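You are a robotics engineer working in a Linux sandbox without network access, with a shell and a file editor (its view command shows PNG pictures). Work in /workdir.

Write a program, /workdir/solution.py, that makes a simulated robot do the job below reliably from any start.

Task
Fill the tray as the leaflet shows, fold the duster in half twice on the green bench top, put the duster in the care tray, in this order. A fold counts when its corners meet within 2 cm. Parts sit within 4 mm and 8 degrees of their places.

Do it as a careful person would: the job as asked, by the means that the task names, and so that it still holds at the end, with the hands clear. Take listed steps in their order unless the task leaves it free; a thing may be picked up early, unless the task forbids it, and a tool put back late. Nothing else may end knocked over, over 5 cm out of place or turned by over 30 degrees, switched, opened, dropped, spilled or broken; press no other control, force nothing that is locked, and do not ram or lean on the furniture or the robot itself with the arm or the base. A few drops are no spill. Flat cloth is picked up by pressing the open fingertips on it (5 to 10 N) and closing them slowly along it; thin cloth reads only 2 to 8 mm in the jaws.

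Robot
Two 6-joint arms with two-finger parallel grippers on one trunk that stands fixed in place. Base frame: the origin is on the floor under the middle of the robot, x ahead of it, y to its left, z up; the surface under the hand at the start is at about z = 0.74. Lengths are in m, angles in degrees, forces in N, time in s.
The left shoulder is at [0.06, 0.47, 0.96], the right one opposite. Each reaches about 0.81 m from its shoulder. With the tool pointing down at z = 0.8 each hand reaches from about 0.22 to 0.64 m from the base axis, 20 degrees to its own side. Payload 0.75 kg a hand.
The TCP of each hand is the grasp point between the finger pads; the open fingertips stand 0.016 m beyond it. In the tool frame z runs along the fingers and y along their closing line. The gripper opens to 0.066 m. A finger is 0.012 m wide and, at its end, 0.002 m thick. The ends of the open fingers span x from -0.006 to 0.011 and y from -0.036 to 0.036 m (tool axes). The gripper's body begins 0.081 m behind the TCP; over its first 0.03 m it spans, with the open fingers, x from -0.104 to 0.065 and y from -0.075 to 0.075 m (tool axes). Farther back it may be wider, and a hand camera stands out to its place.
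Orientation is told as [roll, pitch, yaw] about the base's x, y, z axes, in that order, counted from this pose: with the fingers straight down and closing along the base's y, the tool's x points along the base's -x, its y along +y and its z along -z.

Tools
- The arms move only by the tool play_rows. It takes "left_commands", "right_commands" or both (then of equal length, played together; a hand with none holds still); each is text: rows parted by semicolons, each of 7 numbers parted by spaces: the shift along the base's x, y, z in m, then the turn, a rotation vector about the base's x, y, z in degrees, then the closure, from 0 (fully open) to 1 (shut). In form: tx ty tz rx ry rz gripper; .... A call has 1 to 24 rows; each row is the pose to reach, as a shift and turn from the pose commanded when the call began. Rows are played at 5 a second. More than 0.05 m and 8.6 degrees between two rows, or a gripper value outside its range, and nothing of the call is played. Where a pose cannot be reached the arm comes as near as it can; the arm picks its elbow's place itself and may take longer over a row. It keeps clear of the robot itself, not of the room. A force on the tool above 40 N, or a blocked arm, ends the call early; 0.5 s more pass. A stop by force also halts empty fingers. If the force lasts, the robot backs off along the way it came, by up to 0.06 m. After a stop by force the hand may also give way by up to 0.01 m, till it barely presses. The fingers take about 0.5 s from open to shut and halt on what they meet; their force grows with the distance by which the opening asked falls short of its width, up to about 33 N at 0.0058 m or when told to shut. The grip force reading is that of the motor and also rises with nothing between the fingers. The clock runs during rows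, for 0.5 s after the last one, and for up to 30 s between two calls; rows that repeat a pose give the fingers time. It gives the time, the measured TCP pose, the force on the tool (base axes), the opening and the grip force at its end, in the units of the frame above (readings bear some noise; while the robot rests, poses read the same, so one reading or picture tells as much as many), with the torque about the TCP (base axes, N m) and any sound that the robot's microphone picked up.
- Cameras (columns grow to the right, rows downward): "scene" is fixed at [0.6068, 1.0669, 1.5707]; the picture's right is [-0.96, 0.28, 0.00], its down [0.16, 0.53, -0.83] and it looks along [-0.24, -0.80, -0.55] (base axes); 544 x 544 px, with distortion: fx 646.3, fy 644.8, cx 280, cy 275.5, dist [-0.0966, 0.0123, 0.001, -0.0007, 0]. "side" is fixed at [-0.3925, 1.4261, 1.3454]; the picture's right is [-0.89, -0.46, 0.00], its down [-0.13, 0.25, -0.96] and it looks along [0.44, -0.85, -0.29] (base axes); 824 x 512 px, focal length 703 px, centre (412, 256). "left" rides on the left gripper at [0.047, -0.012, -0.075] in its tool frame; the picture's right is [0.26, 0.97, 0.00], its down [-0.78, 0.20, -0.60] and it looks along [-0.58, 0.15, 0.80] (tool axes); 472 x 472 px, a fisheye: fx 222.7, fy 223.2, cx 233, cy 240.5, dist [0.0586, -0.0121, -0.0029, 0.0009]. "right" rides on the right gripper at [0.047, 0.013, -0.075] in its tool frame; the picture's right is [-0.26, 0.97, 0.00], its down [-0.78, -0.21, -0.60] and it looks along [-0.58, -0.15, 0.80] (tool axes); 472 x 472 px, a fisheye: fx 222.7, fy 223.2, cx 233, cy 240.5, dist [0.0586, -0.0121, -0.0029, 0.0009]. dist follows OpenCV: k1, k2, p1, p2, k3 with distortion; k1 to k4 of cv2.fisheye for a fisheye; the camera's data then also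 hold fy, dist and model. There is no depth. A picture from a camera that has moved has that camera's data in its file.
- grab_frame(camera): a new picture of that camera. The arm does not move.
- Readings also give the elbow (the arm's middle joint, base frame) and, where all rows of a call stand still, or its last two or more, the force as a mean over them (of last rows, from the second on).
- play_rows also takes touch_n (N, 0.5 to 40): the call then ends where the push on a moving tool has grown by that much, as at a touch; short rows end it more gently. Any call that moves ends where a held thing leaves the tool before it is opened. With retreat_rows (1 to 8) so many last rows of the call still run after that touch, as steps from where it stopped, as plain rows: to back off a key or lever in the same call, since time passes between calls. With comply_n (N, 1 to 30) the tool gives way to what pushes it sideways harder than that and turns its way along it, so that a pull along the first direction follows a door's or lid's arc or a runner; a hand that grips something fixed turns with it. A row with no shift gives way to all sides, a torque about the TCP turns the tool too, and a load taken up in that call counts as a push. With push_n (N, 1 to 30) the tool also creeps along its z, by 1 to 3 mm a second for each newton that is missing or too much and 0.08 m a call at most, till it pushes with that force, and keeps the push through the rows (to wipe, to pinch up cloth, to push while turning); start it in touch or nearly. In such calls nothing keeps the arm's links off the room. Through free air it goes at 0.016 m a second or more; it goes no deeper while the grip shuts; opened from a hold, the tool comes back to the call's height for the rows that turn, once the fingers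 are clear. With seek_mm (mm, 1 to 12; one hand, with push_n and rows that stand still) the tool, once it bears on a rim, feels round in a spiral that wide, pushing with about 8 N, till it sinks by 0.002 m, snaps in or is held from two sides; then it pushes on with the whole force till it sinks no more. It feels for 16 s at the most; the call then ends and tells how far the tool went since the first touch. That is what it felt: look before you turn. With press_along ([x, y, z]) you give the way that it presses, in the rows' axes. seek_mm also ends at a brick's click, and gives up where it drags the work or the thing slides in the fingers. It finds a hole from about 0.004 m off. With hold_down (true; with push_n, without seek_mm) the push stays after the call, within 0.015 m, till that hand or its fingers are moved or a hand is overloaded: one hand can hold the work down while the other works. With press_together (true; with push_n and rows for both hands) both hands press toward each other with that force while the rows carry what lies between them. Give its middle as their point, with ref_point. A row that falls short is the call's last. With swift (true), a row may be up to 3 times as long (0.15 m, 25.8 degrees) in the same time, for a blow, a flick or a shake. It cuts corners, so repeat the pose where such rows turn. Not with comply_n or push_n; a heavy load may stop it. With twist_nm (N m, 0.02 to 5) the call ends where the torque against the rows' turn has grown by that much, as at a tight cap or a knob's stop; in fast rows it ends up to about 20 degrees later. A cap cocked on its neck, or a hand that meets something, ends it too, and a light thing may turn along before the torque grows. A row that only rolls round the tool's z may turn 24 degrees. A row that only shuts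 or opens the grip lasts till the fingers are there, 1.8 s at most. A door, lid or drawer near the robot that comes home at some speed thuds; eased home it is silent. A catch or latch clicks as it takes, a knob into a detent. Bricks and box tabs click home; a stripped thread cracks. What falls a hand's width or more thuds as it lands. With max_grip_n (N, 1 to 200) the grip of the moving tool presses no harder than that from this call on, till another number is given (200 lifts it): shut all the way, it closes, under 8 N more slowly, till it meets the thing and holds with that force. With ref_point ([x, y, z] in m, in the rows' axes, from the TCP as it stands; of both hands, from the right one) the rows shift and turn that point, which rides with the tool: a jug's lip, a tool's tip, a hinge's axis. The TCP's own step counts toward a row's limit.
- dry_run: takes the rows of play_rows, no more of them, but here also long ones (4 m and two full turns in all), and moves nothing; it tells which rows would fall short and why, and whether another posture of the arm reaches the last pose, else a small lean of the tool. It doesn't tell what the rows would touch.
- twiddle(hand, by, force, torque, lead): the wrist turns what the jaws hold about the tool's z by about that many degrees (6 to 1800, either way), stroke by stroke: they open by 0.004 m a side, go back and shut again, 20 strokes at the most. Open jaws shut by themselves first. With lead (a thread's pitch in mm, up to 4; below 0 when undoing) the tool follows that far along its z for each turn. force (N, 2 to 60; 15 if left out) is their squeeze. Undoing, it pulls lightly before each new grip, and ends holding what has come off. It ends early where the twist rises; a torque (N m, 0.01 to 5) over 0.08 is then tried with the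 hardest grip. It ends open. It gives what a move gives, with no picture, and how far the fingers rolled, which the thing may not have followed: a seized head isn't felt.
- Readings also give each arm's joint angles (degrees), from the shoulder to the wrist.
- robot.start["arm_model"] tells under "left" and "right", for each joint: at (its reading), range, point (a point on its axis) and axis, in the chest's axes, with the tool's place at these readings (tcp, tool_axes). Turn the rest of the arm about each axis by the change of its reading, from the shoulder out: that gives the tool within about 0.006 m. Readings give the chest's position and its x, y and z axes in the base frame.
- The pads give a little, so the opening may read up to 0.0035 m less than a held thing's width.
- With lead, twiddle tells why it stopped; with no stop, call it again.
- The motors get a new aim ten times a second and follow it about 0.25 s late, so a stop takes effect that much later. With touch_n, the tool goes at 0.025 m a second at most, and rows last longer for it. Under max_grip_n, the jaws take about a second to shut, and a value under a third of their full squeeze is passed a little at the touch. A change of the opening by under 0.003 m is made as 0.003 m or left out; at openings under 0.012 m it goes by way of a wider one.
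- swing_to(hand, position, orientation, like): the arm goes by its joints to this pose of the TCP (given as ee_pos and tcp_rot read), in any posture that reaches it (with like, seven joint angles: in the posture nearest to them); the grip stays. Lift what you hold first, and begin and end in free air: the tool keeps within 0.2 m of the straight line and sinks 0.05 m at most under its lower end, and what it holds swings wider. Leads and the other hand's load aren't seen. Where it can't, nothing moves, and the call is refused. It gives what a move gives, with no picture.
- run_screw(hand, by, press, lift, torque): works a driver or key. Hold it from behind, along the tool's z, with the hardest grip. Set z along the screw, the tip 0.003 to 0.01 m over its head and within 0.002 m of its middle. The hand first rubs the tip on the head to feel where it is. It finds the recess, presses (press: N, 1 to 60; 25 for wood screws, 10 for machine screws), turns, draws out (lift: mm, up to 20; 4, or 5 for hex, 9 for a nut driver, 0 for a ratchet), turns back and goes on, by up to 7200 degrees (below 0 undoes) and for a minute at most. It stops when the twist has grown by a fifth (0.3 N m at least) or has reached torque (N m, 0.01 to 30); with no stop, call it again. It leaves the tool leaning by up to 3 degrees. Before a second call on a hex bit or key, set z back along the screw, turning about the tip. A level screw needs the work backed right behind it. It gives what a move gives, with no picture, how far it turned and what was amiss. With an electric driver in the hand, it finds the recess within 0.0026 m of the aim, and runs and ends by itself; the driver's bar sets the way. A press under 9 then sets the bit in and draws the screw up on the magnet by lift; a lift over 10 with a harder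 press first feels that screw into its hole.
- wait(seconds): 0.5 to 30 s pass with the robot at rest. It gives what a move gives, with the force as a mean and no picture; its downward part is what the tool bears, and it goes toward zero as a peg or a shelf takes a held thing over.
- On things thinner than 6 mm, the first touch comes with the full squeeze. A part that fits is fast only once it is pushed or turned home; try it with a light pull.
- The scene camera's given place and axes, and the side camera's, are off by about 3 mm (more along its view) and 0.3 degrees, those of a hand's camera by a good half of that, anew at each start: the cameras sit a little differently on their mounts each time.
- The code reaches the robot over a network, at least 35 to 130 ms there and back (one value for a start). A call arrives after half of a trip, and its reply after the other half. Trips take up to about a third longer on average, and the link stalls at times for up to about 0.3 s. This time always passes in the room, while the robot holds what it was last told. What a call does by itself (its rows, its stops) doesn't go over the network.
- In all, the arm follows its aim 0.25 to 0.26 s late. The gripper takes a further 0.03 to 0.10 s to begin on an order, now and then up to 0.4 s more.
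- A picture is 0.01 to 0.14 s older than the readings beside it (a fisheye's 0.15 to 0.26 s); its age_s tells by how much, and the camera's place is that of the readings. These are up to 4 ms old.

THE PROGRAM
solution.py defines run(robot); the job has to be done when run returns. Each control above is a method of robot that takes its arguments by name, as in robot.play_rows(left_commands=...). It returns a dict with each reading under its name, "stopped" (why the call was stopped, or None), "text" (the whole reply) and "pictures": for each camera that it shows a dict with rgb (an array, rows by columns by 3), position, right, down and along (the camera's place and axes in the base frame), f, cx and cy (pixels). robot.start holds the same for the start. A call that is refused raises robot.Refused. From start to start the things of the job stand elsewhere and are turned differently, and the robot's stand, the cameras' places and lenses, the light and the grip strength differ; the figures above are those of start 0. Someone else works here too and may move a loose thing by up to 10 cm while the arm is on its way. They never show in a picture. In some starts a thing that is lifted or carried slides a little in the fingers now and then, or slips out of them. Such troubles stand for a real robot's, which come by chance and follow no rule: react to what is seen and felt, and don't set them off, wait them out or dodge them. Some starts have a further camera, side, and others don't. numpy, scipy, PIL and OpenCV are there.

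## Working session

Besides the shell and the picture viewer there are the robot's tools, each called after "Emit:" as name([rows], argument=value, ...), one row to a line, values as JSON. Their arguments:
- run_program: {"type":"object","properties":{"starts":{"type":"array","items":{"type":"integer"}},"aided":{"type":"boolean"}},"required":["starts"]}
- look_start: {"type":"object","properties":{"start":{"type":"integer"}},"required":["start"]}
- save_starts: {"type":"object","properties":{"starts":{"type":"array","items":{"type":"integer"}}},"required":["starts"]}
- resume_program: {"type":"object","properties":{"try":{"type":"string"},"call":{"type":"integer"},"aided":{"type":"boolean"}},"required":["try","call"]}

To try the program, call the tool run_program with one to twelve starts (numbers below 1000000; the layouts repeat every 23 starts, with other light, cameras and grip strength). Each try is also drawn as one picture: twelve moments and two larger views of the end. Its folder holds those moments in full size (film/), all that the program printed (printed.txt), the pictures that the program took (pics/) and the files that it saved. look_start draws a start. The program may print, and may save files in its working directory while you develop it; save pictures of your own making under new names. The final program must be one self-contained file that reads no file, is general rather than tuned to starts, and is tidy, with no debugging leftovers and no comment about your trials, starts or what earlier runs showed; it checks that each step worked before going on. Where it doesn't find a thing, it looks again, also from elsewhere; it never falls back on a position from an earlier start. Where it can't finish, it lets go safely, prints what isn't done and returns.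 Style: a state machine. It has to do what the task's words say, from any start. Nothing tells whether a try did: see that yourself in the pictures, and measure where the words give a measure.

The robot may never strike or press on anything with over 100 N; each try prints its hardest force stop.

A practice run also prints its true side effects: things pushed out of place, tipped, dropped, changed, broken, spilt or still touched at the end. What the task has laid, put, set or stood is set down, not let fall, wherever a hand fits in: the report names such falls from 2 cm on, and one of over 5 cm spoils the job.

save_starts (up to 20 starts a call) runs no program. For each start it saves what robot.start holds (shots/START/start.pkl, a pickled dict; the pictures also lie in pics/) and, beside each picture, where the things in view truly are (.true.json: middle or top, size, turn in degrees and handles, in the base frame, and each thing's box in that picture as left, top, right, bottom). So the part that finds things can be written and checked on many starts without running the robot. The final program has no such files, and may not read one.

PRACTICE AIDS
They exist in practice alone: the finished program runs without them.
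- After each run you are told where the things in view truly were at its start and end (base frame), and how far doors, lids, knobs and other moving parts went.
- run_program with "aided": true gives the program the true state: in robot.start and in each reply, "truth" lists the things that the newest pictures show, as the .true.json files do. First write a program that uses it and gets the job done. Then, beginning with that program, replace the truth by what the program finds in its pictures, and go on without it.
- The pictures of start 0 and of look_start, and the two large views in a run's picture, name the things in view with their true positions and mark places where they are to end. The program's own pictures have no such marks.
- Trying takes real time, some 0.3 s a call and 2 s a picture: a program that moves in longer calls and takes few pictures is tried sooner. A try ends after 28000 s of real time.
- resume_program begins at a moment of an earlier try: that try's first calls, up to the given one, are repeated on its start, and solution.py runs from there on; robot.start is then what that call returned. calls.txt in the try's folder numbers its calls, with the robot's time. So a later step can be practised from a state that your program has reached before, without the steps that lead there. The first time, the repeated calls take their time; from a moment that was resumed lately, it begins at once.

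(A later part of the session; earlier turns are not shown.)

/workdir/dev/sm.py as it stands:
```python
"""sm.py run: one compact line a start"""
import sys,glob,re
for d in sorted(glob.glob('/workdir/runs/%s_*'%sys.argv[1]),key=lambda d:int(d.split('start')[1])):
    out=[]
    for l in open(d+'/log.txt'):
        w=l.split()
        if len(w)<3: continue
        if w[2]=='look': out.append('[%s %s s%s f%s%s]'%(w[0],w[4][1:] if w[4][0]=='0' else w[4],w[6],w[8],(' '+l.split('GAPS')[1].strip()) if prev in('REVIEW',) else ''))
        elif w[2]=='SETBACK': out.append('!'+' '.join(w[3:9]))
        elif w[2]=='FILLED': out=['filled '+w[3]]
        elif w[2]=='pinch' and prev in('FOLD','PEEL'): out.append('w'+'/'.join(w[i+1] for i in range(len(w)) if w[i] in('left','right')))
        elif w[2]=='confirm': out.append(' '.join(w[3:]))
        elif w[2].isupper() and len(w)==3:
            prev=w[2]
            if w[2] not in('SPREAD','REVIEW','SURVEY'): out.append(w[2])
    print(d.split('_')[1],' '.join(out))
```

Emit:
run_program(starts=[0,1,2,3,4,5,6,7,8,9,10,11], aided=true)

```text
start 0: the program ran to its end; ended at 1249 s after 755 calls; force stops 0; side effects: none; picture: runs/067_start0/film.png
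truly, at the start (base frame, m): wax tin middle [0.338, 0.373, 0.755], turned -179.0 degrees; oil bottle middle [0.436, 0.051, 0.782], turned -117.0 degrees; cork sanding block middle [0.385, 0.289, 0.757], turned -34.0 degrees; filler stick middle [0.327, 0.159, 0.766], turned 64.0 degrees; filler stick middle [0.399, 0.103, 0.766], turned 143.0 degrees; duster middle [0.587, 0.19, 0.762], its own corners [[0.561, 0.305, 0.745], [0.565, 0.2, 0.741], [0.689, 0.135, 0.741], [0.544, 0.22, 0.779]], 20% lying open; green bench top top [0.608, -0.05, 0.74], turned -90.0 degrees; care tray top [0.391, -0.375, 0.744], turned -90.0 degrees; care tray middle [0.428, -0.375, 0.755], turned -90.0 degrees; leaflet middle [0.753, -0.193, 0.873], turned -91.0 degrees
truly, at the end (base frame, m): wax tin middle [0.537, -0.302, 0.759], turned 35.0 degrees; oil bottle middle [0.538, -0.362, 0.786], turned 176.0 degrees; cork sanding block middle [0.536, -0.418, 0.761], turned -84.0 degrees; filler stick middle [0.518, -0.466, 0.77], turned -13.0 degrees; filler stick middle [0.556, -0.466, 0.77], turned 77.0 degrees; duster middle [0.359, -0.009, 0.748], its own corners [[0.288, 0.067, 0.741], [0.262, 0.019, 0.741], [0.259, 0.005, 0.741], [0.295, 0.053, 0.741]], 27% lying open; green bench top top [0.608, -0.05, 0.74], turned -90.0 degrees; care tray top [0.391, -0.375, 0.744], turned -90.0 degrees; leaflet middle [0.753, -0.193, 0.873], turned -91.0 degrees; care tray middle [0.428, -0.375, 0.755], turned -90.0 degrees

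start 1: the program ran to its end; ended at 1487 s after 876 calls; force stops 0; side effects: none; picture: runs/067_start1/film.png
truly, at the start (base frame, m): wax tin middle [0.414, 0.282, 0.755], turned -114.0 degrees; oil bottle middle [0.363, 0.443, 0.782], turned -55.0 degrees; cork sanding block middle [0.503, 0.485, 0.757], turned -30.0 degrees; filler stick middle [0.333, 0.108, 0.766], turned -157.0 degrees; filler stick middle [0.389, 0.151, 0.766], turned -7.0 degrees; duster middle [0.577, 0.214, 0.761], its own corners [[0.538, 0.324, 0.742], [0.554, 0.225, 0.741], [0.692, 0.144, 0.742], [0.52, 0.237, 0.756]], 20% lying open; green bench top top [0.658, 0.0, 0.74], turned -90.0 degrees; care tray top [0.441, -0.325, 0.744], turned -90.0 degrees
truly, at the end (base frame, m): wax tin middle [0.586, -0.251, 0.759], turned 123.0 degrees; oil bottle middle [0.587, -0.311, 0.786], turned -171.0 degrees; cork sanding block middle [0.588, -0.367, 0.761], turned -34.0 degrees; filler stick middle [0.604, -0.416, 0.77], turned 92.0 degrees; filler stick middle [0.566, -0.415, 0.77], turned -79.0 degrees; duster middle [0.446, 0.007, 0.742], its own corners [[0.591, -0.137, 0.741], [0.591, 0.148, 0.741], [0.304, 0.157, 0.741], [0.3, -0.135, 0.747]], 97% lying open; green bench top top [0.658, 0.0, 0.74], turned -90.0 degrees; care tray top [0.441, -0.325, 0.744], turned -90.0 degrees; care tray middle [0.478, -0.325, 0.755], turned -90.0 degrees; leaflet middle [0.822, -0.202, 0.873], turned -71.0 degrees

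start 2: the program crashed; ended at 1908 s after 1252 calls; force stops 0; side effects: none; picture: runs/067_start2/film.png
truly, at the start (base frame, m): wax tin middle [0.373, 0.182, 0.755], turned -125.0 degrees; oil bottle middle [0.438, 0.375, 0.782], turned 150.0 degrees; cork sanding block middle [0.313, 0.087, 0.757], turned -139.0 degrees; filler stick middle [0.493, 0.36, 0.766], turned 43.0 degrees; filler stick middle [0.366, 0.28, 0.766], turned -172.0 degrees; duster middle [0.561, 0.245, 0.756], its own corners [[0.537, 0.364, 0.743], [0.53, 0.267, 0.744], [0.646, 0.152, 0.741], [0.54, 0.263, 0.787]], 20% lying open; green bench top top [0.608, -0.05, 0.74], turned -90.0 degrees; care tray top [0.391, -0.375, 0.744], turned -90.0 degrees
truly, at the end (base frame, m): wax tin middle [0.373, 0.182, 0.755], turned -125.0 degrees; oil bottle middle [0.438, 0.375, 0.782], turned 150.0 degrees; cork sanding block middle [0.313, 0.087, 0.757], turned -139.0 degrees; filler stick middle [0.493, 0.36, 0.766], turned 43.0 degrees; filler stick middle [0.366, 0.28, 0.766], turned -172.0 degrees; duster middle [0.561, 0.245, 0.756], its own corners [[0.537, 0.364, 0.743], [0.53, 0.267, 0.744], [0.646, 0.152, 0.741], [0.54, 0.263, 0.787]], 20% lying open; green bench top top [0.608, -0.05, 0.74], turned -90.0 degrees; care tray top [0.391, -0.375, 0.744], turned -90.0 degrees; care tray middle [0.428, -0.375, 0.755], turned -90.0 degrees
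Traceback (most recent call last):
  File "/workdir/dev/cy.py", line 42, in run
    job=prepare(robot); spies(job); state=go(job,State.SURVEY,50,[State.SPREAD]); save(job); log('FILLED',job.site.filled)
                                                                                  ~~~~^^^^^
  File "/workdir/dev/cy.py", line 40, in save
    pickle.dump({a.side:(a.errors,a.camera_shift) for a in job.body.arms},open('cal.pkl','wb')); pickle.dump(job.site.tray.frame,open('tray.pkl','wb')); pickle.dump(job.site.edge.frame,open('edge.pkl','wb'))
                                                                                                                                                                     ^^^^^^^^^^^^^^^^^^^
AttributeError: 'NoneType' object has no attribute 'frame'

start 3: the program ran to its end; ended at 1252 s after 737 calls; force stops 0; side effects: none; picture: runs/067_start3/film.png
truly, at the start (base frame, m): wax tin middle [0.296, 0.396, 0.755], turned 66.0 degrees; oil bottle middle [0.49, 0.39, 0.782], turned -102.0 degrees; cork sanding block middle [0.368, 0.135, 0.757], turned -20.0 degrees; filler stick middle [0.406, 0.189, 0.766], turned 169.0 degrees; filler stick middle [0.396, 0.076, 0.766], turned 174.0 degrees; duster middle [0.544, 0.205, 0.757], its own corners [[0.521, 0.317, 0.741], [0.547, 0.227, 0.74], [0.617, 0.09, 0.741], [0.493, 0.219, 0.773]], 20% lying open; green bench top top [0.608, -0.05, 0.74], turned -90.0 degrees; care tray top [0.391, -0.375, 0.744], turned -90.0 degrees
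truly, at the end (base frame, m): wax tin middle [0.542, -0.303, 0.759], turned -88.0 degrees; oil bottle middle [0.541, -0.364, 0.786], turned 153.0 degrees; cork sanding block middle [0.539, -0.419, 0.761], turned 12.0 degrees; filler stick middle [0.522, -0.467, 0.77], turned 86.0 degrees; filler stick middle [0.56, -0.467, 0.77], turned 105.0 degrees; duster middle [0.488, 0.065, 0.745], its own corners [[0.529, -0.123, 0.745], [0.395, 0.074, 0.754], [0.512, 0.276, 0.741], [0.381, 0.054, 0.746]], 40% lying open; green bench top top [0.608, -0.05, 0.74], turned -90.0 degrees; care tray top [0.395, -0.377, 0.744], turned -90.0 degrees; leaflet middle [0.731, -0.292, 0.873], turned -88.0 degrees; care tray middle [0.432, -0.377, 0.755], turned -90.0 degrees

start 4: the program ran to its end; ended at 1149 s after 776 calls; force stops 0; side effects: care stick2 is still touched; picture: runs/067_start4/film.png
truly, at the start (base frame, m): wax tin middle [0.386, 0.322, 0.755], turned -41.0 degrees; oil bottle middle [0.387, 0.011, 0.782], turned 104.0 degrees; cork sanding block middle [0.316, 0.17, 0.757], turned -63.0 degrees; filler stick middle [0.449, 0.451, 0.766], turned 147.0 degrees; filler stick middle [0.272, 0.304, 0.766], turned 88.0 degrees; duster middle [0.539, 0.231, 0.758], its own corners [[0.529, 0.348, 0.741], [0.541, 0.251, 0.74], [0.626, 0.129, 0.741], [0.491, 0.247, 0.762]], 20% lying open; green bench top top [0.608, -0.05, 0.74], turned -90.0 degrees; care tray top [0.391, -0.375, 0.744], turned -90.0 degrees
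truly, at the end (base frame, m): wax tin middle [0.538, -0.299, 0.759], turned 178.0 degrees; oil bottle middle [0.54, -0.359, 0.786], turned 31.0 degrees; cork sanding block middle [0.539, -0.415, 0.761], turned -94.0 degrees; filler stick middle [0.449, 0.451, 0.766], turned 147.0 degrees; filler stick middle [0.295, 0.026, 0.78], turned 65.0 degrees; duster middle [0.539, 0.231, 0.758], its own corners [[0.529, 0.348, 0.741], [0.541, 0.251, 0.74], [0.626, 0.129, 0.741], [0.491, 0.247, 0.762]], 20% lying open; green bench top top [0.608, -0.05, 0.74], turned -90.0 degrees; care tray top [0.393, -0.373, 0.744], turned -90.0 degrees; care tray middle [0.43, -0.373, 0.755], turned -90.0 degrees

start 5: the program ran to its end; ended at 940 s after 606 calls; force stops 0; side effects: none; picture: runs/067_start5/film.png
truly, at the start (base frame, m): wax tin middle [0.328, 0.086, 0.755], turned -137.0 degrees; oil bottle middle [0.344, 0.163, 0.782], turned -65.0 degrees; cork sanding block middle [0.467, 0.436, 0.757], turned -168.0 degrees; filler stick middle [0.378, 0.436, 0.766], turned -162.0 degrees; filler stick middle [0.29, 0.248, 0.766], turned 22.0 degrees; duster middle [0.551, 0.197, 0.758], its own corners [[0.481, 0.305, 0.747], [0.525, 0.213, 0.741], [0.676, 0.129, 0.741], [0.496, 0.192, 0.764]], 21% lying open; green bench top top [0.608, -0.05, 0.74], turned -90.0 degrees; care tray top [0.391, -0.375, 0.744], turned -90.0 degrees
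truly, at the end (base frame, m): wax tin middle [0.537, -0.3, 0.759], turned 37.0 degrees; oil bottle middle [0.536, -0.361, 0.786], turned -142.0 degrees; cork sanding block middle [0.537, -0.418, 0.761], turned 119.0 degrees; filler stick middle [0.518, -0.466, 0.77], turned 78.0 degrees; filler stick middle [0.556, -0.466, 0.77], turned -60.0 degrees; duster middle [0.551, 0.197, 0.758], its own corners [[0.481, 0.305, 0.747], [0.525, 0.213, 0.741], [0.676, 0.129, 0.741], [0.496, 0.192, 0.764]], 21% lying open; green bench top top [0.608, -0.05, 0.74], turned -90.0 degrees; care tray top [0.39, -0.376, 0.744], turned -90.0 degrees; care tray middle [0.427, -0.376, 0.755], turned -90.0 degrees; leaflet middle [0.735, -0.151, 0.873], turned -87.0 degrees

start 6: the program crashed; ended at 1979 s after 1252 calls; force stops 0; side effects: none; picture: runs/067_start6/film.png
truly, at the start (base frame, m): wax tin middle [0.418, 0.379, 0.755], turned -168.0 degrees; oil bottle middle [0.374, 0.233, 0.782], turned -178.0 degrees; cork sanding block middle [0.435, 0.025, 0.757], turned -112.0 degrees; filler stick middle [0.338, 0.16, 0.766], turned 67.0 degrees; filler stick middle [0.353, 0.394, 0.766], turned 33.0 degrees; duster middle [0.563, 0.243, 0.76], its own corners [[0.524, 0.363, 0.741], [0.524, 0.259, 0.746], [0.654, 0.138, 0.741], [0.562, 0.267, 0.788]], 19% lying open; green bench top top [0.608, -0.05, 0.74], turned -90.0 degrees; care tray top [0.391, -0.375, 0.744], turned -90.0 degrees; care tray middle [0.428, -0.375, 0.755], turned -90.0 degrees; leaflet middle [0.76, -0.155, 0.873], turned -90.0 degrees
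truly, at the end (base frame, m): wax tin middle [0.418, 0.379, 0.755], turned -168.0 degrees; oil bottle middle [0.374, 0.233, 0.782], turned -178.0 degrees; cork sanding block middle [0.435, 0.025, 0.757], turned -112.0 degrees; filler stick middle [0.338, 0.16, 0.766], turned 67.0 degrees; filler stick middle [0.353, 0.394, 0.766], turned 33.0 degrees; duster middle [0.563, 0.243, 0.76], its own corners [[0.524, 0.363, 0.741], [0.524, 0.259, 0.746], [0.654, 0.138, 0.741], [0.562, 0.267, 0.788]], 19% lying open; green bench top top [0.608, -0.05, 0.74], turned -90.0 degrees; care tray top [0.391, -0.375, 0.744], turned -90.0 degrees; care tray middle [0.428, -0.375, 0.755], turned -90.0 degrees
Traceback (most recent call last):
  File "/workdir/dev/cy.py", line 42, in run
    job=prepare(robot); spies(job); state=go(job,State.SURVEY,50,[State.SPREAD]); save(job); log('FILLED',job.site.filled)
                                                                                  ~~~~^^^^^
  File "/workdir/dev/cy.py", line 40, in save
    pickle.dump({a.side:(a.errors,a.camera_shift) for a in job.body.arms},open('cal.pkl','wb')); pickle.dump(job.site.tray.frame,open('tray.pkl','wb')); pickle.dump(job.site.edge.frame,open('edge.pkl','wb'))
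                                                                                                                                                                     ^^^^^^^^^^^^^^^^^^^
AttributeError: 'NoneType' object has no attribute 'frame'

start 7: the program ran to its end; ended at 1759 s after 1187 calls; force stops 0; side effects: none; picture: runs/067_start7/film.png
truly, at the start (base frame, m): wax tin middle [0.321, 0.379, 0.755], turned -40.0 degrees; oil bottle middle [0.317, 0.475, 0.782], turned -38.0 degrees; cork sanding block middle [0.346, 0.302, 0.757], turned 180.0 degrees; filler stick middle [0.378, 0.506, 0.766], turned -61.0 degrees; filler stick middle [0.585, 0.406, 0.766], turned 0.0 degrees; duster middle [0.524, 0.259, 0.76], its own corners [[0.491, 0.359, 0.741], [0.506, 0.265, 0.741], [0.615, 0.162, 0.741], [0.488, 0.264, 0.786]], 20% lying open; green bench top top [0.608, 0.05, 0.74], turned -90.0 degrees; care tray top [0.391, -0.275, 0.744], turned -90.0 degrees; care tray middle [0.428, -0.275, 0.755], turned -90.0 degrees
truly, at the end (base frame, m): wax tin middle [0.321, 0.379, 0.755], turned -40.0 degrees; oil bottle middle [0.317, 0.475, 0.782], turned -38.0 degrees; cork sanding block middle [0.346, 0.302, 0.757], turned 180.0 degrees; filler stick middle [0.378, 0.506, 0.766], turned -61.0 degrees; filler stick middle [0.585, 0.406, 0.766], turned 0.0 degrees; duster middle [0.524, 0.259, 0.76], its own corners [[0.491, 0.359, 0.741], [0.506, 0.265, 0.741], [0.615, 0.162, 0.741], [0.488, 0.264, 0.786]], 20% lying open; green bench top top [0.608, 0.05, 0.74], turned -90.0 degrees; care tray top [0.391, -0.275, 0.744], turned -90.0 degrees; care tray middle [0.428, -0.275, 0.755], turned -90.0 degrees

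start 8: the program ran to its end; ended at 1973 s after 1182 calls; force stops 0; side effects: none; picture: runs/067_start8/film.png
truly, at the start (base frame, m): wax tin middle [0.311, 0.105, 0.755], turned 176.0 degrees; oil bottle middle [0.317, 0.31, 0.782], turned 171.0 degrees; cork sanding block middle [0.535, 0.404, 0.757], turned 59.0 degrees; filler stick middle [0.416, 0.418, 0.766], turned -156.0 degrees; filler stick middle [0.309, 0.227, 0.766], turned 70.0 degrees; duster middle [0.547, 0.244, 0.758], its own corners [[0.522, 0.37, 0.744], [0.528, 0.261, 0.741], [0.632, 0.158, 0.741], [0.54, 0.262, 0.786]], 20% lying open; green bench top top [0.608, -0.05, 0.74], turned -90.0 degrees; care tray top [0.391, -0.375, 0.744], turned -90.0 degrees; care tray middle [0.428, -0.375, 0.755], turned -90.0 degrees
truly, at the end (base frame, m): wax tin middle [0.535, -0.298, 0.759], turned 70.0 degrees; oil bottle middle [0.535, -0.358, 0.786], turned 79.0 degrees; cork sanding block middle [0.536, -0.415, 0.761], turned 34.0 degrees; filler stick middle [0.517, -0.463, 0.77], turned 87.0 degrees; filler stick middle [0.556, -0.462, 0.77], turned 0.0 degrees; duster middle [0.405, 0.012, 0.743], its own corners [[0.473, 0.187, 0.742], [0.24, 0.047, 0.759], [0.38, -0.177, 0.741], [0.579, 0.018, 0.743]], 82% lying open; green bench top top [0.608, -0.05, 0.74], turned -90.0 degrees; care tray top [0.389, -0.373, 0.744], turned -90.0 degrees; leaflet middle [0.721, -0.163, 0.873], turned -86.0 degrees; care tray middle [0.426, -0.373, 0.755], turned -90.0 degrees

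start 9: the program ran to its end; ended at 1581 s after 940 calls; force stops 0; side effects: none; picture: runs/067_start9/film.png
truly, at the start (base frame, m): wax tin middle [0.381, 0.256, 0.755], turned 148.0 degrees; oil bottle middle [0.391, 0.086, 0.782], turned 21.0 degrees; cork sanding block middle [0.298, 0.06, 0.757], turned 57.0 degrees; filler stick middle [0.42, -0.165, 0.766], turned -80.0 degrees; filler stick middle [0.332, 0.17, 0.766], turned 156.0 degrees; duster middle [0.497, -0.047, 0.757], its own corners [[0.455, 0.065, 0.741], [0.479, -0.041, 0.741], [0.611, -0.126, 0.741], [0.416, -0.08, 0.741]], 27% lying open; green bench top top [0.608, -0.25, 0.74], turned -90.0 degrees; care tray top [0.391, -0.575, 0.744], turned -90.0 degrees
truly, at the end (base frame, m): wax tin middle [0.534, -0.502, 0.759], turned 15.0 degrees; oil bottle middle [0.534, -0.562, 0.786], turned -29.0 degrees; cork sanding block middle [0.532, -0.619, 0.761], turned 40.0 degrees; filler stick middle [0.552, -0.667, 0.77], turned -124.0 degrees; filler stick middle [0.514, -0.668, 0.77], turned 77.0 degrees; duster middle [0.418, 0.018, 0.746], its own corners [[0.491, -0.134, 0.741], [0.555, 0.082, 0.744], [0.428, 0.169, 0.759], [0.28, -0.061, 0.751]], 57% lying open; green bench top top [0.608, -0.25, 0.74], turned -90.0 degrees; care tray top [0.387, -0.576, 0.744], turned -90.0 degrees; care tray middle [0.424, -0.576, 0.755], turned -90.0 degrees; leaflet middle [0.725, -0.483, 0.873], turned -99.0 degrees

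start 10: the program ran to its end; ended at 1155 s after 691 calls; force stops 0; side effects: none; picture: runs/067_start10/film.png
truly, at the start (base frame, m): wax tin middle [0.371, 0.091, 0.755], turned -61.0 degrees; oil bottle middle [0.335, 0.246, 0.782], turned -76.0 degrees; cork sanding block middle [0.303, -0.046, 0.757], turned 8.0 degrees; filler stick middle [0.286, 0.073, 0.766], turned -95.0 degrees; filler stick middle [0.372, -0.122, 0.766], turned 59.0 degrees; duster middle [0.511, 0.062, 0.759], its own corners [[0.486, 0.175, 0.741], [0.495, 0.079, 0.741], [0.598, -0.04, 0.741], [0.467, 0.081, 0.766]], 19% lying open; green bench top top [0.608, -0.25, 0.74], turned -90.0 degrees; care tray top [0.391, -0.575, 0.744], turned -90.0 degrees; care tray middle [0.428, -0.575, 0.755], turned -90.0 degrees
truly, at the end (base frame, m): wax tin middle [0.534, -0.502, 0.759], turned 164.0 degrees; oil bottle middle [0.535, -0.565, 0.786], turned -147.0 degrees; cork sanding block middle [0.533, -0.619, 0.761], turned 9.0 degrees; filler stick middle [0.516, -0.668, 0.77], turned -162.0 degrees; filler stick middle [0.553, -0.668, 0.77], turned 12.0 degrees; duster middle [0.391, 0.002, 0.747], its own corners [[0.481, 0.099, 0.747], [0.546, -0.074, 0.743], [0.341, -0.057, 0.742], [0.288, -0.029, 0.753]], 54% lying open; green bench top top [0.608, -0.25, 0.74], turned -90.0 degrees; care tray top [0.388, -0.578, 0.744], turned -90.0 degrees; care tray middle [0.425, -0.578, 0.755], turned -90.0 degrees

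start 11: the program crashed; ended at 2005 s after 1252 calls; force stops 0; side effects: none; picture: runs/067_start11/film.png
truly, at the start (base frame, m): wax tin middle [0.286, 0.379, 0.755], turned 20.0 degrees; oil bottle middle [0.382, 0.167, 0.782], turned -2.0 degrees; cork sanding block middle [0.287, 0.26, 0.757], turned 61.0 degrees; filler stick middle [0.498, 0.384, 0.766], turned 94.0 degrees; filler stick middle [0.243, 0.165, 0.766], turned -51.0 degrees; duster middle [0.533, 0.21, 0.759], its own corners [[0.492, 0.323, 0.741], [0.494, 0.214, 0.746], [0.65, 0.129, 0.741], [0.475, 0.22, 0.76]], 20% lying open; green bench top top [0.608, -0.05, 0.74], turned -90.0 degrees; care tray top [0.391, -0.375, 0.744], turned -90.0 degrees
truly, at the end (base frame, m): wax tin middle [0.286, 0.379, 0.755], turned 20.0 degrees; oil bottle middle [0.382, 0.167, 0.782], turned -2.0 degrees; cork sanding block middle [0.287, 0.26, 0.757], turned 61.0 degrees; filler stick middle [0.498, 0.384, 0.766], turned 94.0 degrees; filler stick middle [0.243, 0.165, 0.766], turned -51.0 degrees; duster middle [0.533, 0.21, 0.759], its own corners [[0.492, 0.323, 0.741], [0.494, 0.214, 0.746], [0.65, 0.129, 0.741], [0.475, 0.22, 0.76]], 20% lying open; green bench top top [0.608, -0.05, 0.74], turned -90.0 degrees; care tray top [0.391, -0.375, 0.744], turned -90.0 degrees; care tray middle [0.428, -0.375, 0.755], turned -90.0 degrees
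Traceback (most recent call last):
  File "/workdir/dev/cy.py", line 42, in run
    job=prepare(robot); spies(job); state=go(job,State.SURVEY,50,[State.SPREAD]); save(job); log('FILLED',job.site.filled)
                                                                                  ~~~~^^^^^
  File "/workdir/dev/cy.py", line 40, in save
    pickle.dump({a.side:(a.errors,a.camera_shift) for a in job.body.arms},open('cal.pkl','wb')); pickle.dump(job.site.tray.frame,open('tray.pkl','wb')); pickle.dump(job.site.edge.frame,open('edge.pkl','wb'))
                                                                                                                                                                     ^^^^^^^^^^^^^^^^^^^
AttributeError: 'NoneType' object has no attribute 'frame'
```

```bash
cd /workdir; python3 dev/sm.py 067 | cut -c1-1500
```

```text
start0 filled 5 [347 .26 s28 f164] DRAG [370 .28 s23 f188] HANG [395 .60 s23 f175] HANG [419 .52 s24 f197] HANG [445 .46 s19 f258] HANG [470 .47 s17 f152] HANG [498 .41 s23 f167] HANG !the duster slipped out of the [526 .32 s1000 f458] HANG !the duster slipped out of the [558 .33 s19 f222] HANG [582 .45 s1000 f390] HANG [619 .89 s19 f43] SLIDE [657 .64 s27 f75] HANG [686 1.00 s6 f10] FOLD w1.6/1.8 [717 .52 s13 f28 10:15 32:18] SLIDE [732 .52 s13 f28 10:16 32:18] FOLD w8.3/3.2
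start1 filled 5 [441 .26 s22 f208] DRAG [468 .31 s20 f143] HANG [498 .35 s36 f163] HANG [530 .36 s43 f156] HANG [560 .34 s1000 f168] HANG [588 .33 s20 f186] HANG [620 .52 s23 f220] HANG [648 .79 s24 f42] SLIDE [677 .59 s21 f114] HANG [708 .92 s6 f42] SLIDE [737 .66 s18 f117] SLIDE [774 .52 s28 f102] HANG [807 .89 s22 f27] SLIDE [839 .60 s21 f103] SLIDE [855 .72 s14 f121] HANG
start2 !the tray or the bench's edge !the tray or the bench's edge !the tray or the bench's edge !the tray or the bench's edge !the tray or the bench's edge !the tray or the bench's edge !the tray or the bench's edge !the tray or the bench's edge !the tray or the bench's edge !the tray or the bench's edge !the tray or the bench's edge !the tray or the bench's edge !the tray or the bench's edge !the tray or the bench's edge !the tray or the bench's edge !the tray or the bench's edge !the tray or the bench's edge !the tray or the bench's edge !the tray or the bench's edge !the tray or the bench's edge !the tray or the bench's edge !the tray or the bench's edge !the tray or the bench's edge !the tray or the bench's edge !the tray or the bench's edge !the tray or the bench's edge !the tray or the bench's edge !the tray or the bench's edge !the tray or the bench's edge !the tray or the bench's edge !the tray or the bench's edge !the tray or the bench's edge !the tray or the bench's edge !the tray or the bench's edge !the tray or the bench's edge !the tray or the bench's edge !the tray or the bench's edge !the tray or the bench's edge !the tray or the bench's edge !the tray or the bench's edge !the tray or the bench's edge !the tray or the bench's edge !the tray or the bench's edge !the tray or the bench's edge !the tray or the bench's edge !the tray or the bench's edge !the tray or the bench's edge !the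 tray or the bench's edge !the tray or the bench's edge !the tray or the bench'
start3 filled 5 [326 .20 s24 f214] DRAG [353 .32 s21 f123] HANG [387 .59 s26 f142] HANG [415 .73 s12 f81] HANG !right hand out of reach, approached [448 .36 s25 f183] HANG [478 .45 s24 f197] HANG [503 .33 s24 f6645] HANG [530 .32 s30 f183] HANG [558 .42 s22 f129] HANG [584 .76 s15 f95] HANG [608 .50 s22 f189] HANG [631 .43 s1000 f279] HANG [656 .43 s14 f249] HANG [686 .40 s17 f263] HANG [712 .45 s13 f246] HANG
start4 filled 3
start5 filled 5
start6 !the tray or the bench's edge !the tray or the bench's edge !the tray or the bench's edge !the tray or the bench's edge !the tray or the bench's edge !the tray or the bench's edge !the tray or the bench's edge !the tray or the bench's edge !the tray or the bench's edge !the tray or the bench's edge !the tray or the bench's edge !the tray or the bench's edge !the tray or the bench's edge !the tray or the bench's edge !the tray or the bench's edge !the tray or the bench's edge !the tray or the bench's edge !the tray or the bench's edge !the tray or the bench's edge !the tray or the bench's edge !the tray or the bench's edge !the tray or the bench's edge !the tray or the bench's edge !the tray or the bench's edge !the tray or the bench's edge !the tray or the bench's edge !the tray or the bench's edge !the tray or the bench's edge !the tray or the bench's edge !the tray or the bench's edge !the tray or the bench's edge !the tray or the bench's edge !the tray or the bench's edge !the tray or the bench's edge !the tray or the bench's edge !the tray or the bench's edge !the tray or the bench's edge !the tray or the bench's edge !the tray or the bench's edge !the tray or the bench's edge !the tray or the bench's edge !the tray or the bench's edge !the tray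 or the bench's edge !the tray or the bench's edge !the tray or the bench's edge !the tray or the bench's edge !the tray or the bench's edge !the tray or the bench's edge !the tray or the bench's edge !the tray or the bench'
start7 filled 0
start8 filled 5 [591 .22 s27 f188] DRAG [614 .39 s17 f139] HANG [646 .63 s25 f141] SLIDE [676 .61 s29 f124] HANG [703 1.00 s6 f16] SLIDE [738 .62 s11 f91] HANG [765 1.00 s7 f11] FOLD w2.2/2.5 [794 .51 s9 f21 10:12 32:15] SLIDE [811 .52 s11 f22 10:11 32:14] FOLD w2.7/2.7 [841 .27 s13 f18 10:5 20:23 21:18 30:5 31:1 32:19] PEEL w2.0 [863 .38 s7 f150] HANG [893 .52 s19 f166] HANG !the duster slipped out of the [925 .44 s33 f151] HANG [958 .81 s12 f46] HANG [987 .99 s18 f8] SLIDE [1001 .87 s22 f60] HANG [1029 1.02 s14 f7] SLIDE [1050 .83 s13 f62] SLIDE [1065 .77 s16 f80] HANG [1087 1.01 s15 f7] SLIDE [1102 .84 s15 f61] SLIDE [1117 .87 s14 f54] SLIDE [1133 .85 s15 f48] HANG [1164 1.01 s16 f8] SLIDE [1182 .87 s16 f72]
start9 filled 5 [557 .27 s31 f201] HANG [587 .50 s19 f238] HANG [617 .47 s17 f267] HANG !the fingers missed the duster [633 .47 s16 f241] HANG !the fingers missed the duster [655 .47 s17 f261] HANG !the fingers missed the duster [673 .49 s18 f251] HANG [706 .42 s16 f220] HANG [733 .48 s20 f239] HANG [763 .40 s26 f204] HANG [786 .46 s18 f229] HANG [814 .45 s13 f239] HANG [836 .50 s19 f251] HANG [864 .46 s20 f150] HANG [894 .87 s13 f56] SLIDE [921 .63 s18 f105] SLIDE
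start10 filled 5 [277 .19 s19 f190] HANG [307 .35 s1000 f640] HANG [337 .52 s35 f192] HANG [369 .61 s23 f85] HANG [403 .35 s17 f206] HANG [431 .69 s8 f83] SLIDE [462 .49 s17 f111] HANG [494 .77 s11 f45] SLIDE [528 .57 s16 f114] HANG [553 .59 s15 f211] HANG [580 .78 s9 f51] SLIDE [598 .67 s17 f107] SLIDE [623 .51 s22 f149] HANG [655 .63 s26 f137] SLIDE [680 .62 s31 f111] SLIDE
start11 !the tray or the bench's edge !the tray or the bench's edge !the tray or the bench's edge !the tray or the bench's edge !the tray or the bench's edge !the tray or the bench's edge !the tray or the bench's edge !the tray or the bench's edge !the tray or the bench's edge !the tray or the bench's edge !the tray or the bench's edge !the tray or the bench's edge !the tray or the bench's edge !the tray or the bench's edge !the tray or the bench's edge !the tray or the bench's edge !the tray or the bench's edge !the tray or the bench's edge !the tray or the bench's edge !the tray or the bench's edge !the tray or the bench's edge !the tray or the bench's edge !the tray or the bench's edge !the tray or the bench's edge !the tray or the bench's edge !the tray or the bench's edge !the tray or the bench's edge !the tray or the bench's edge !the tray or the bench's edge !the tray or the bench's edge !the tray or the bench's edge !the tray or the bench's edge !the tray or the bench's edge !the tray or the bench's edge !the tray or the bench's edge !the tray or the bench's edge !the tray or the bench's edge !the tray or the bench's edge !the tray or the bench's edge !the tray or the bench's edge !the tray or the bench's edge !the tray or the bench's edge !the tray or the bench's edge !the tray or the bench's edge !the tray or the bench's edge !the tray or the bench's edge !the tray or the bench's edge !the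 tray or the bench's edge !the tray or the bench's edge !the tray or the bench
```

```bash
cd /workdir && cat src/s3_site.py src/s4_parts.py
```

```text
# ---------------------------------------------------------------- the bench

class Load:
    """A part in a hand: its frame is in the tool's, with y along the closing line."""

    def __init__(self, arm, part, frame):
        self.arm, self.part, self.frame = arm, part, frame

    @property
    def pose(self):
        return self.arm.pose @ self.frame

    @property
    def gripped(self):
        return self.arm.width > self.part.radius

    def hand_for(self, frame):
        return frame @ inverse(self.frame)


class Site:
    """What the hand cameras have shown of the bench."""

    CELLS = np.stack(np.meshgrid(np.arange(0.2, 0.8, 0.01), np.arange(-0.8, 0.66, 0.01)), axis=-1).reshape(-1, 2)
    CLOTH_HEIGHT = 0.065

    def __init__(self, body):
        self.body, self.atlas = body, Atlas(body.arms)
        self.bare = np.zeros(len(self.CELLS), bool)
        self.yellow = np.zeros(len(self.CELLS), bool)
        self.parts = []           # the marks of the parts that are still on the bench
        self.tray = self.edge = None
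        self.tray_touched = False
        self.tray_seen = None     # the tray's frame in the last picture
        self.filled = 0           # how many of the leaflet's steps are done
        self.load = None

    def look(self, arm, hunt=False):
        """Takes a picture and notes what it shows; gives it and the marks of the parts in it."""
        picture = self.body.picture(arm)
        if self.load and self.load.arm is arm:
            self.see_load(picture)
        tray = self.see_tray(picture, hunt)
        fits = self.see_parts(picture)
        edge = picture.find_bench_edge() if picture.pos[0] < 0.45 else None
        known = self.parts + [m for m in self.atlas.marks if m.shape is BENCH or (m is self.tray and not self.tray_touched)]
        everything = fits + [fit for fit in (tray, edge) if fit]
        marks = dict(zip(everything, self.atlas.add(picture, everything, known)))
        self.tray_seen = tray and tray.frame
        if tray:
            self.tray, self.tray_touched = marks[tray], False
        if edge and marks[edge].sightings > (self.edge.sightings if self.edge else 1):
            self.edge = marks[edge]
        seen = [marks[fit] for fit in fits]
        self.parts = seen + [m for m in self.parts if m not in seen and not self.is_gone(m, picture, seen)]
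        self.see_ground(picture)
        return picture, seen

    def see_load(self, picture):
        load = self.load
        guess = picture.hand @ load.frame
        fit = picture.fit(load.part, guess, [0.002, 0.0005, 0.002, 0.6, 2, 0.01], (5, 3, 2))
        if not fit.good(0.7):
            slid = [nudged(guess, np.r_[-drop * UP, 0, 0, 0]) @ pose(UP * load.part.grip, turn([0, lean, 0])) @ pose(-UP * load.part.grip)
                    for drop in (0, 0.006, 0.012) for lean in (-16, -8, 0, 8, 16)]
            others = [picture.fit(load.part, frame, [0.004, 0.0005, 0.004, 0.6, 6, 0.01], (10, 7, 5, 3, 2)) for frame in slid]
            fit = max([fit] + others, key=lambda f: f.share)
        if fit.good():
            load.frame = inverse(picture.hand) @ fit.frame
        picture.hide(apply(picture.hand @ load.frame, load.part.hull()))

    def see_tray(self, picture, hunt):
        fit = None
        if self.tray and dist(self.tray.pos[:2], picture.pos[:2]) < 0.3:
            shown = picture.open.copy()
            for step in range(self.filled):
                picture.hide(apply(self.tray.frame @ TRAY.seat(step), TRAY.POCKETS[step][0].hull()))
            fit = picture.fit_tray(self.tray.frame)
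            picture.open = shown
        return fit or (picture.find_tray() if hunt else None)

    def see_parts(self, picture):
        def where(points):
            near = np.linalg.norm(points - picture.pos[:2], axis=1) < min(0.3, 1.5 * (picture.pos[2] - BENCH_Z))
            return near & (points[:, 0] > 0.2) & (points[:, 0] < 0.7) & (self.from_tray(points) > 0.005)

        wanted = [pocket[0] for pocket in TRAY.POCKETS[self.filled + bool(self.load):]]
        slack = [0.004, 0.004, 0.004, 3, 3, 0.01]
        found = [fit for part in PARTS if part in wanted for fit in picture.search(part, [pose(at((0, 0)))], where, slack)
                 if fit.good(0.65 if part is CORK else 0.6)]
        again = [picture.fit_part(m.shape, m.frame, slack) for m in self.parts if where(m.pos[None, :2])[0]]
        found = [fit for fit in found + [f for f in again if f.good(0.65) and f.rate > 0.35] if tilt(fit.frame) < 12]
        fits = []
        for fit in sorted(found, key=lambda f: -f.rate * f.share):
            apart = all(dist(fit.pos, f.pos) > 0.8 * (fit.shape.radius + f.shape.radius) for f in fits)
            if apart and sum(f.shape is fit.shape for f in fits) < wanted.count(fit.shape):
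                fits.append(fit)
        return fits

    def is_gone(self, mark, picture, seen):
        if any(dist(mark.pos, m.pos) < mark.shape.radius + m.shape.radius + 0.005 for m in seen):
            return True
        axis = apply(mark.frame, UP * np.linspace(0.2, 0.9, 4)[:, None] * mark.shape.height)
        green = sample(picture.like(COLOUR["bench"]), picture.pixels(axis)) > 0.6
        return dist(mark.pos[:2], picture.pos[:2]) < 0.2 and picture.sees(axis).all() and green.all()

    def see_ground(self, picture):
        for mark in self.parts:
            picture.hide(apply(mark.frame, mark.shape.hull()))
        points = np.c_[self.CELLS, np.full(len(self.CELLS), BENCH_Z)]
        slant = np.linalg.norm(self.CELLS - picture.pos[:2], axis=1) / (picture.pos[2] - BENCH_Z)
        shown, pixels = picture.sees(points), picture.pixels(points)
        bare, yellow = (sample(picture.like(COLOUR[name]), pixels) > 0.4 for name in ("bench", "cloth"))
        steep = shown & (slant < 0.7)
        self.bare[steep], self.yellow[steep] = bare[steep], yellow[steep]
        self.bare |= shown & bare & (slant < 1.5)
        self.yellow &= ~self.bare & (self.from_tray(self.CELLS) > 0.01)

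    def from_tray(self, points):
        """How far these points (x, y) lie outside the tray."""
        if not self.tray:
            return np.ones(len(points))
        local = (points - self.tray.pos[:2]) @ self.tray.frame[:2, :2]
        return (np.abs(local) - TRAY.HALF).max(axis=1)

    def obstacles(self, but=None):
        """Rows of x, y, radius and height."""
        parts = [[*m.pos[:2], m.shape.radius, m.shape.height] for m in self.parts if m is not but]
        cloth = [[*cell, -0.01, self.CLOTH_HEIGHT] for cell in self.CELLS[self.yellow]]
        tray = [[*cell, 0.005, TRAY.HEIGHT] for cell in self.CELLS[np.abs(self.from_tray(self.CELLS) + 0.005) < 0.006]]
        return np.array(parts + cloth + tray + [[9, 9, 0, 0]])


# ---------------------------------------------------------------- the states

class State(Enum):
    SURVEY = auto()
    CHOOSE = auto()
    SEARCH = auto()
    PICK = auto()
    RELAY = auto()
    INSERT = auto()
    CHECK = auto()
    SPREAD = auto()
    DRAG = auto()
    HANG = auto()
    SLIDE = auto()
    FOLD = auto()
    PEEL = auto()
    REVIEW = auto()
    STOW = auto()
    CONFIRM = auto()
    DONE = auto()


class Filling:
    """Puts the parts into their pockets. Only the right hand reaches the tray, so the left one hands parts on by the bench."""

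    # Where each hand looks from: x, y, height, yaw and lean.
    VIEWS = {"left": [(0.33, 0.42, 0.21, -15, 0), (0.52, 0.44, 0.21, 25, 10), (0.50, 0.24, 0.23, -45, 10),
                      (0.32, 0.25, 0.18, 15, -5), (0.33, 0.08, 0.21, -60, 0), (0.44, 0.03, 0.23, -20, 20)],
             "right": [(0.42, 0.0, 0.23, 25, 15), (0.33, -0.14, 0.19, 55, 0), (0.45, -0.27, 0.25, 0, 0), (0.38, -0.5, 0.25, -25, 0)]}

    def __init__(self, body, site):
        self.body, self.site = body, site
        self.arm = self.mark = self.grasp = None
        self.direct = False       # whether the planned grasp suits the pocket
        self.searches = self.tries = 0

    @property
    def part(self):
        return TRAY.POCKETS[self.site.filled][0]

    def tour(self, arm, shift=(0, 0), turned=0):
        self.body.park(self.body.other(arm))
        for x, y, height, yaw, lean in self.VIEWS[arm.side]:
            self.body.move({arm: [raised(arm.pose, 0.145), (tool(at(np.add((x, y), shift), height), yaw + turned, lean), FULL_OPEN)]}, rest=1)
            yield

    def survey(self):
        """Finds the things, and with them how the hands truly stand."""
        body, site = self.body, self.site
        for arm in body.arms:
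            for _ in self.tour(arm):
                if not arm.camera_shift.any():
                    shift = body.picture(arm).camera_shift()
                    arm.camera_shift = arm.camera_shift if shift is None else shift
                site.look(arm, hunt=arm is body.right and not site.tray and arm.pos[1] < -0.2)
        if not site.tray or not site.edge:
            raise Setback("the tray or the bench's edge was not found")
        for x, height, yaw in ((0.08, 0.15, 30), (-0.03, 0.2, -20)):
            body.travel(body.right, tool(apply(site.tray.frame, [x, 0, height]), yaw, 5))
            site.look(body.right, hunt=True)
        return State.CHOOSE

    def opening(self, part):
        return min(FULL_OPEN, 2 * part.radius + 0.026)

    def grasps(self, arm, pos, leans, but=None):
        """The grasps of the part at pos that are in reach, best first: the room round the fingers, and the pose."""
        obstacles = self.site.obstacles(but)
        obstacles = obstacles[np.linalg.norm(obstacles[:, :2] - pos[:2], axis=1) < 0.2]
        bulk, rated = Fingers(self.opening(self.part)).bulk(), []
        for rank, lean in enumerate(leans):
            for side in range(-75, 76, 15):
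                yaw = arm.azimuth(pos) + side
                hand = tool(pos + UP * self.part.grip + 0.003 * along(yaw), yaw, lean)
                if arm.reaches(hand) and arm.reaches(shifted(hand, UP * 0.1)):
                    points = apply(hand, bulk)[:, None]
                    aside = np.linalg.norm(points[..., :2] - obstacles[:, :2], axis=2) - obstacles[:, 2]
                    room = np.maximum(aside, points[..., 2] - BENCH_Z - obstacles[:, 3]).min(initial=0.025)
                    rated.append((room - 0.00006 * abs(side) - 0.003 * rank, room, hand))
        return [r[1:] for r in sorted(rated, key=lambda r: -r[0])]

    def pocket_lean(self):
        """The least lean with which the right hand reaches the pocket."""
        seat = self.site.tray.frame @ TRAY.seat(self.site.filled)
        hand = lambda lean: seat @ tool(UP * (self.part.grip + 0.05), 0, lean)
        return next((lean for lean in range(0, 35, 5) if self.body.right.reaches(hand(lean))), 35)

    def choose(self):
        """Picks the next part of the leaflet, a hand and a grasp."""
        body, site = self.body, self.site
        if site.filled == len(TRAY.POCKETS):
            return State.SPREAD
        marks = [m for m in site.parts if m.shape is self.part]
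        if not marks:
            return State.SEARCH
        self.mark = mark = max(marks, key=lambda m: (min(m.quality, 0.5), -m.pos[1]))
        leans = (15, 25, 35, 45, 0, 55)
        options = [(min(room, 0.012) + bonus, arm, hand, bonus > 0)
                   for arm, choice, bonus in ((body.right, [self.pocket_lean()], 0.005), (body.left, leans, 0), (body.right, leans, -0.002))
                   for room, hand in self.grasps(arm, mark.pos, choice, mark)]
        for _, self.arm, self.grasp, self.direct in sorted(options, key=lambda o: -o[0])[:25]:
            body.park(body.other(self.arm))
            if body.can_reach(self.arm, self.grasp):
                return State.PICK
        raise Setback(f"the {self.part.name} is out of reach")

    def search(self):
        """Looks the bench over again, each time from other places."""
        self.searches += 1
        sign = (-1) ** self.searches
        for arm in self.body.arms:
            for _ in self.tour(arm, (0.02 * sign, 0.04 * sign), 20 * sign):
                if any(m.shape is self.part for m in self.site.look(arm)[1]):
                    return State.CHOOSE
        raise Setback(f"the {self.part.name} was not found")

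    def still_there(self, planned):
        """Looks whether the chosen part stands where the grasp was planned."""
        seen = [m for m in self.site.look(self.arm)[1] if m.shape is self.part and dist(m.pos, planned) < 0.012]
        if seen:
            self.mark = seen[0]
        return bool(seen)

    def pick(self):
        body, site, arm, part = self.body, self.site, self.arm, self.part
        planned, back = self.mark.pos, along(heading(self.grasp[:3, 1]) + 90)
        body.travel(arm, shifted(self.grasp, UP * (part.height - part.grip + 0.08) + 0.01 * back))
        seen = self.still_there(planned)
        if seen or self.mark in site.parts:
            above = shifted(self.grasp, self.mark.pos - planned + UP * (part.height - part.grip + TIP + 0.012))
            body.go({arm: [(above, self.opening(part))]}, step=0.02, rest=1)
            seen = self.still_there(planned)
        if not seen:
            site.parts = [m for m in site.parts if m is not self.mark]
            body.go({arm: [raised(arm.pose, 0.17)]}, rest=1)
            site.look(arm)
            return State.CHOOSE
        grasp = shifted(self.grasp, self.mark.pos - planned)
        body.come_down(arm, shifted(grasp, UP * (part.height - part.grip + TIP + 0.005)), within=0.002, tries=3)
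        if not body.move({arm: [shifted(grasp, UP * 0.008)]}, step=0.005, touch_n=6):
            body.move({arm: [shifted(grasp, UP * 0.001)]}, step=0.004, touch_n=6)
        if dist(arm.pos, grasp[:3, 3]) > 0.007:
            raise Setback(f"the fingers met something at the {part.name}")
        body.grip({arm: 0}, rest=3)
        site.parts.remove(self.mark)
        frame = inverse(arm.pose) @ pose(self.mark.pos, turn(UP * (heading(grasp[:3, 1]) - 90)))
        frame[1, 3] = 0
        site.load = Load(arm, part, frame)
        if abs(arm.width - 2 * part.radius + 0.001) > 0.005:
            raise Setback(f"the fingers missed the {part.name}")
        self.carry([shifted(site.load.pose, UP * 0.035)], step=0.015)
        site.look(arm)
        return State.INSERT if self.direct else State.RELAY

    def carry(self, frames, **options):
        """Takes the held part through these poses."""
        load = self.site.load
        self.body.go({load.arm: [load.hand_for(frame) for frame in frames]}, rest=1, **options)
        if not load.gripped:
            raise Setback(f"the {load.part.name} slipped out of the fingers")

    def carry_over(self, frames):
        """Carries the part to these poses in turn, just clear of all that stands in the way."""
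        load, obstacles = self.site.load, self.site.obstacles()
        frames = [pose(load.pose[:3, 3], turn(UP * heading(load.pose[:3, 0])))] + frames
        aside = np.min([from_line(obstacles[:, :2], a[:2, 3], b[:2, 3]) for a, b in zip(frames, frames[1:])], axis=0) - obstacles[:, 2]
        reach = load.part.radius + 0.025 + 0.6 * np.maximum(obstacles[:, 3] - 0.03, 0)
        level = obstacles[aside < reach, 3].max(initial=0.005) + 0.03
        self.carry([raised(frame, level) for frame in frames], step=0.03)

    def free_spot(self):
        """A pose for the held part on the bare bench, where both its hand and the right one reach it."""
        site, load, right = self.site, self.site.load, self.body.right
        x, y = site.CELLS.T
        spots = site.CELLS[site.bare & (x > 0.275) & (x < 0.5) & (y > -0.35) & (y < 0.2)]
        taken = np.vstack([site.obstacles()[:, :3], np.c_[site.CELLS, 0 * x][~site.bare & (x < 0.6) & (np.abs(y + 0.07) < 0.36)]])
        room = (np.linalg.norm(spots[:, None] - taken[:, :2], axis=2) - taken[:, 2]).min(axis=1) - load.part.radius
        score = np.minimum(room, 0.06) - 0.05 * np.linalg.norm(spots - load.pose[:2, 3], axis=1)
        lean = self.pocket_lean()
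        for i in np.argsort(-score):
            spot = at(spots[i])
            frame = pose(spot, turn(UP * load.arm.azimuth(spot)))
            onward = tool(spot + UP * (load.part.grip + 0.1), right.azimuth(spot), lean)
            if room[i] > 0.01 and right.stretch(onward) < right.LONGEST - 0.012 and load.arm.reaches(load.hand_for(raised(frame, 0.11))):
                return frame
        raise Setback("there is no free spot on the bench")

    def relay(self):
        """Stands the held part where the right hand can take it on."""
        site, load = self.site, self.site.load
        for _ in range(3):
            spot = self.free_spot()
            self.carry_over([spot])
            site.look(load.arm)
            if from_line(site.obstacles()[:, :2], spot[:2, 3], spot[:2, 3]).min() > load.part.radius + 0.02:
                break
        self.set_down(spot)
        site.look(load.arm)
        return State.CHOOSE

    def set_down(self, spot):
        body, site, load = self.body, self.site, self.site.load
        self.carry([shifted(spot, UP * 0.03), shifted(spot, UP * 0.012)], step=0.015)
        for _ in range(3):
            body.move({load.arm: [load.hand_for(shifted(spot, -UP * 0.008))]}, step=0.004, touch_n=4)
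            if load.pose[2, 3] < BENCH_Z + 0.004:
                break
        self.let_go(self.opening(load.part))

    def let_go(self, width):
        body, load = self.body, self.site.load
        body.grip({load.arm: width}, rest=2)
        self.site.load = None
        rise = load.part.height - load.part.grip + TIP + 0.03
        body.shift({load.arm: [UP * h for h in np.linspace(0, rise, 7)[1:]]})
        body.go({load.arm: [(raised(load.arm.pose, 0.145), FULL_OPEN)]}, rest=1)

    def seat(self):
        """Looks for the tray, from higher up if need be, and gives the pose of the part in its pocket."""
        site = self.site
        site.look(self.body.right)
        if site.tray_seen is not None:
            return site.tray_seen @ TRAY.seat(site.filled)
        for back in (0.08, 0.16):
            self.carry([raised(site.load.pose, 0.12), pose(apply(site.tray.frame, [0.11 - back, 0, 0.18]))])
            site.look(self.body.right, hunt=True)
            if site.tray_seen is not None:
                return None
        raise Setback("the tray is not in sight")

    def insert(self):
        body, site, load = self.body, self.site, self.site.load
        arm = load.arm
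        hover = shifted(site.tray.frame @ TRAY.seat(site.filled), UP * 0.05)
        if dist(load.pose[:2, 3], hover[:2, 3]) > 0.02:
            self.carry_over([shifted(hover, -0.09 * site.tray.frame[:3, 0])])
        self.carry([hover], step=0.02)
        for attempt in range(4):
            seat = self.seat()
            if seat is None or dist(seat[:2, 3], load.pose[:2, 3]) > 0.02:
                return State.INSERT
            if attempt and dist(apply(inverse(seat), load.pose[:3, 3])[:2], 0) < 0.0007 + 0.0002 * attempt:
                break
            body.come_down(arm, load.hand_for(seat @ pose(UP * (TRAY.DEPTH + 0.004))))
        site.tray_touched = True
        rest = lambda: apply(inverse(seat), load.pose[:3, 3])[2]
        body.shift({arm: [-seat[:3, 2] * depth for depth in np.arange(0.004, rest() + 0.009, 0.004)]}, touch_n=5)
        self.tries += 1
        if rest() > 0.0075 and load.gripped and self.tries % 3 == 0:
            body.grip({arm: 0}, rest=3, push_n=8, seek_mm=3)
        if rest() > 0.0075 or not load.gripped:
            body.shift({arm: [UP * 0.015, UP * 0.03, UP * 0.04]})
            raise Setback(f"the {load.part.name} did not go into its pocket")
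        self.tries = 0
        self.let_go(min(FULL_OPEN, 2 * load.part.radius + 0.0105))
        return State.CHECK

    def is_seated(self, picture, step):
        seat = self.site.tray_seen @ TRAY.seat(step)
        fit = picture.fit(Sunk(TRAY.POCKETS[step][0]), seat, [0.002, 0.002, 0.004, 3, 3, 0.01], (5, 3, 2), picture.clear)
        miss = inverse(seat) @ fit.frame
        return fit.good(0.5, 15) and dist(miss[:3, 3], 0) < 0.004 and tilt(miss) < 6

    def check(self):
        """Looks whether the part stands in its pocket."""
        site, arm = self.site, self.body.right
        place = TRAY.POCKETS[site.filled][1]
        site.filled += 1
        for back, aside, yaw in ((0.035, 0, 0), (0.06, -0.03, 25), (0.02, 0.03, -25)):
            self.body.travel(arm, site.tray.frame @ tool([place[0] - back, place[1] + aside, 0.135], yaw, 10), level=0.13)
            picture, _ = site.look(arm, hunt=True)
            if site.tray_seen is not None and self.is_seated(picture, site.filled - 1):
                return State.CHOOSE
        site.filled -= 1
        raise Setback(f"the {self.part.name} does not stand in its pocket")

    def recover(self):
        """After a setback: goes on with a part that is still held, or clears the hands and looks again."""
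        body, site, load = self.body, self.site, self.site.load
        if load and load.gripped and abs(load.arm.width - 2 * load.part.radius) < 0.006:
            body.move({load.arm: [load.hand_for(raised(load.pose, 0.055))]}, step=0.02)
            return State.INSERT if self.direct else State.RELAY
        site.load = None
        for arm in body.arms:
            if load and load.gripped:
                body.grip({arm: FULL_OPEN}, rest=2)
            body.move({arm: [raised(arm.pose, 0.17), (raised(arm.pose, 0.17), FULL_OPEN)]}, step=0.025, rest=1)
        site.look(self.arm or body.left)
        return State.CHOOSE if site.tray and site.edge else State.SURVEY
```

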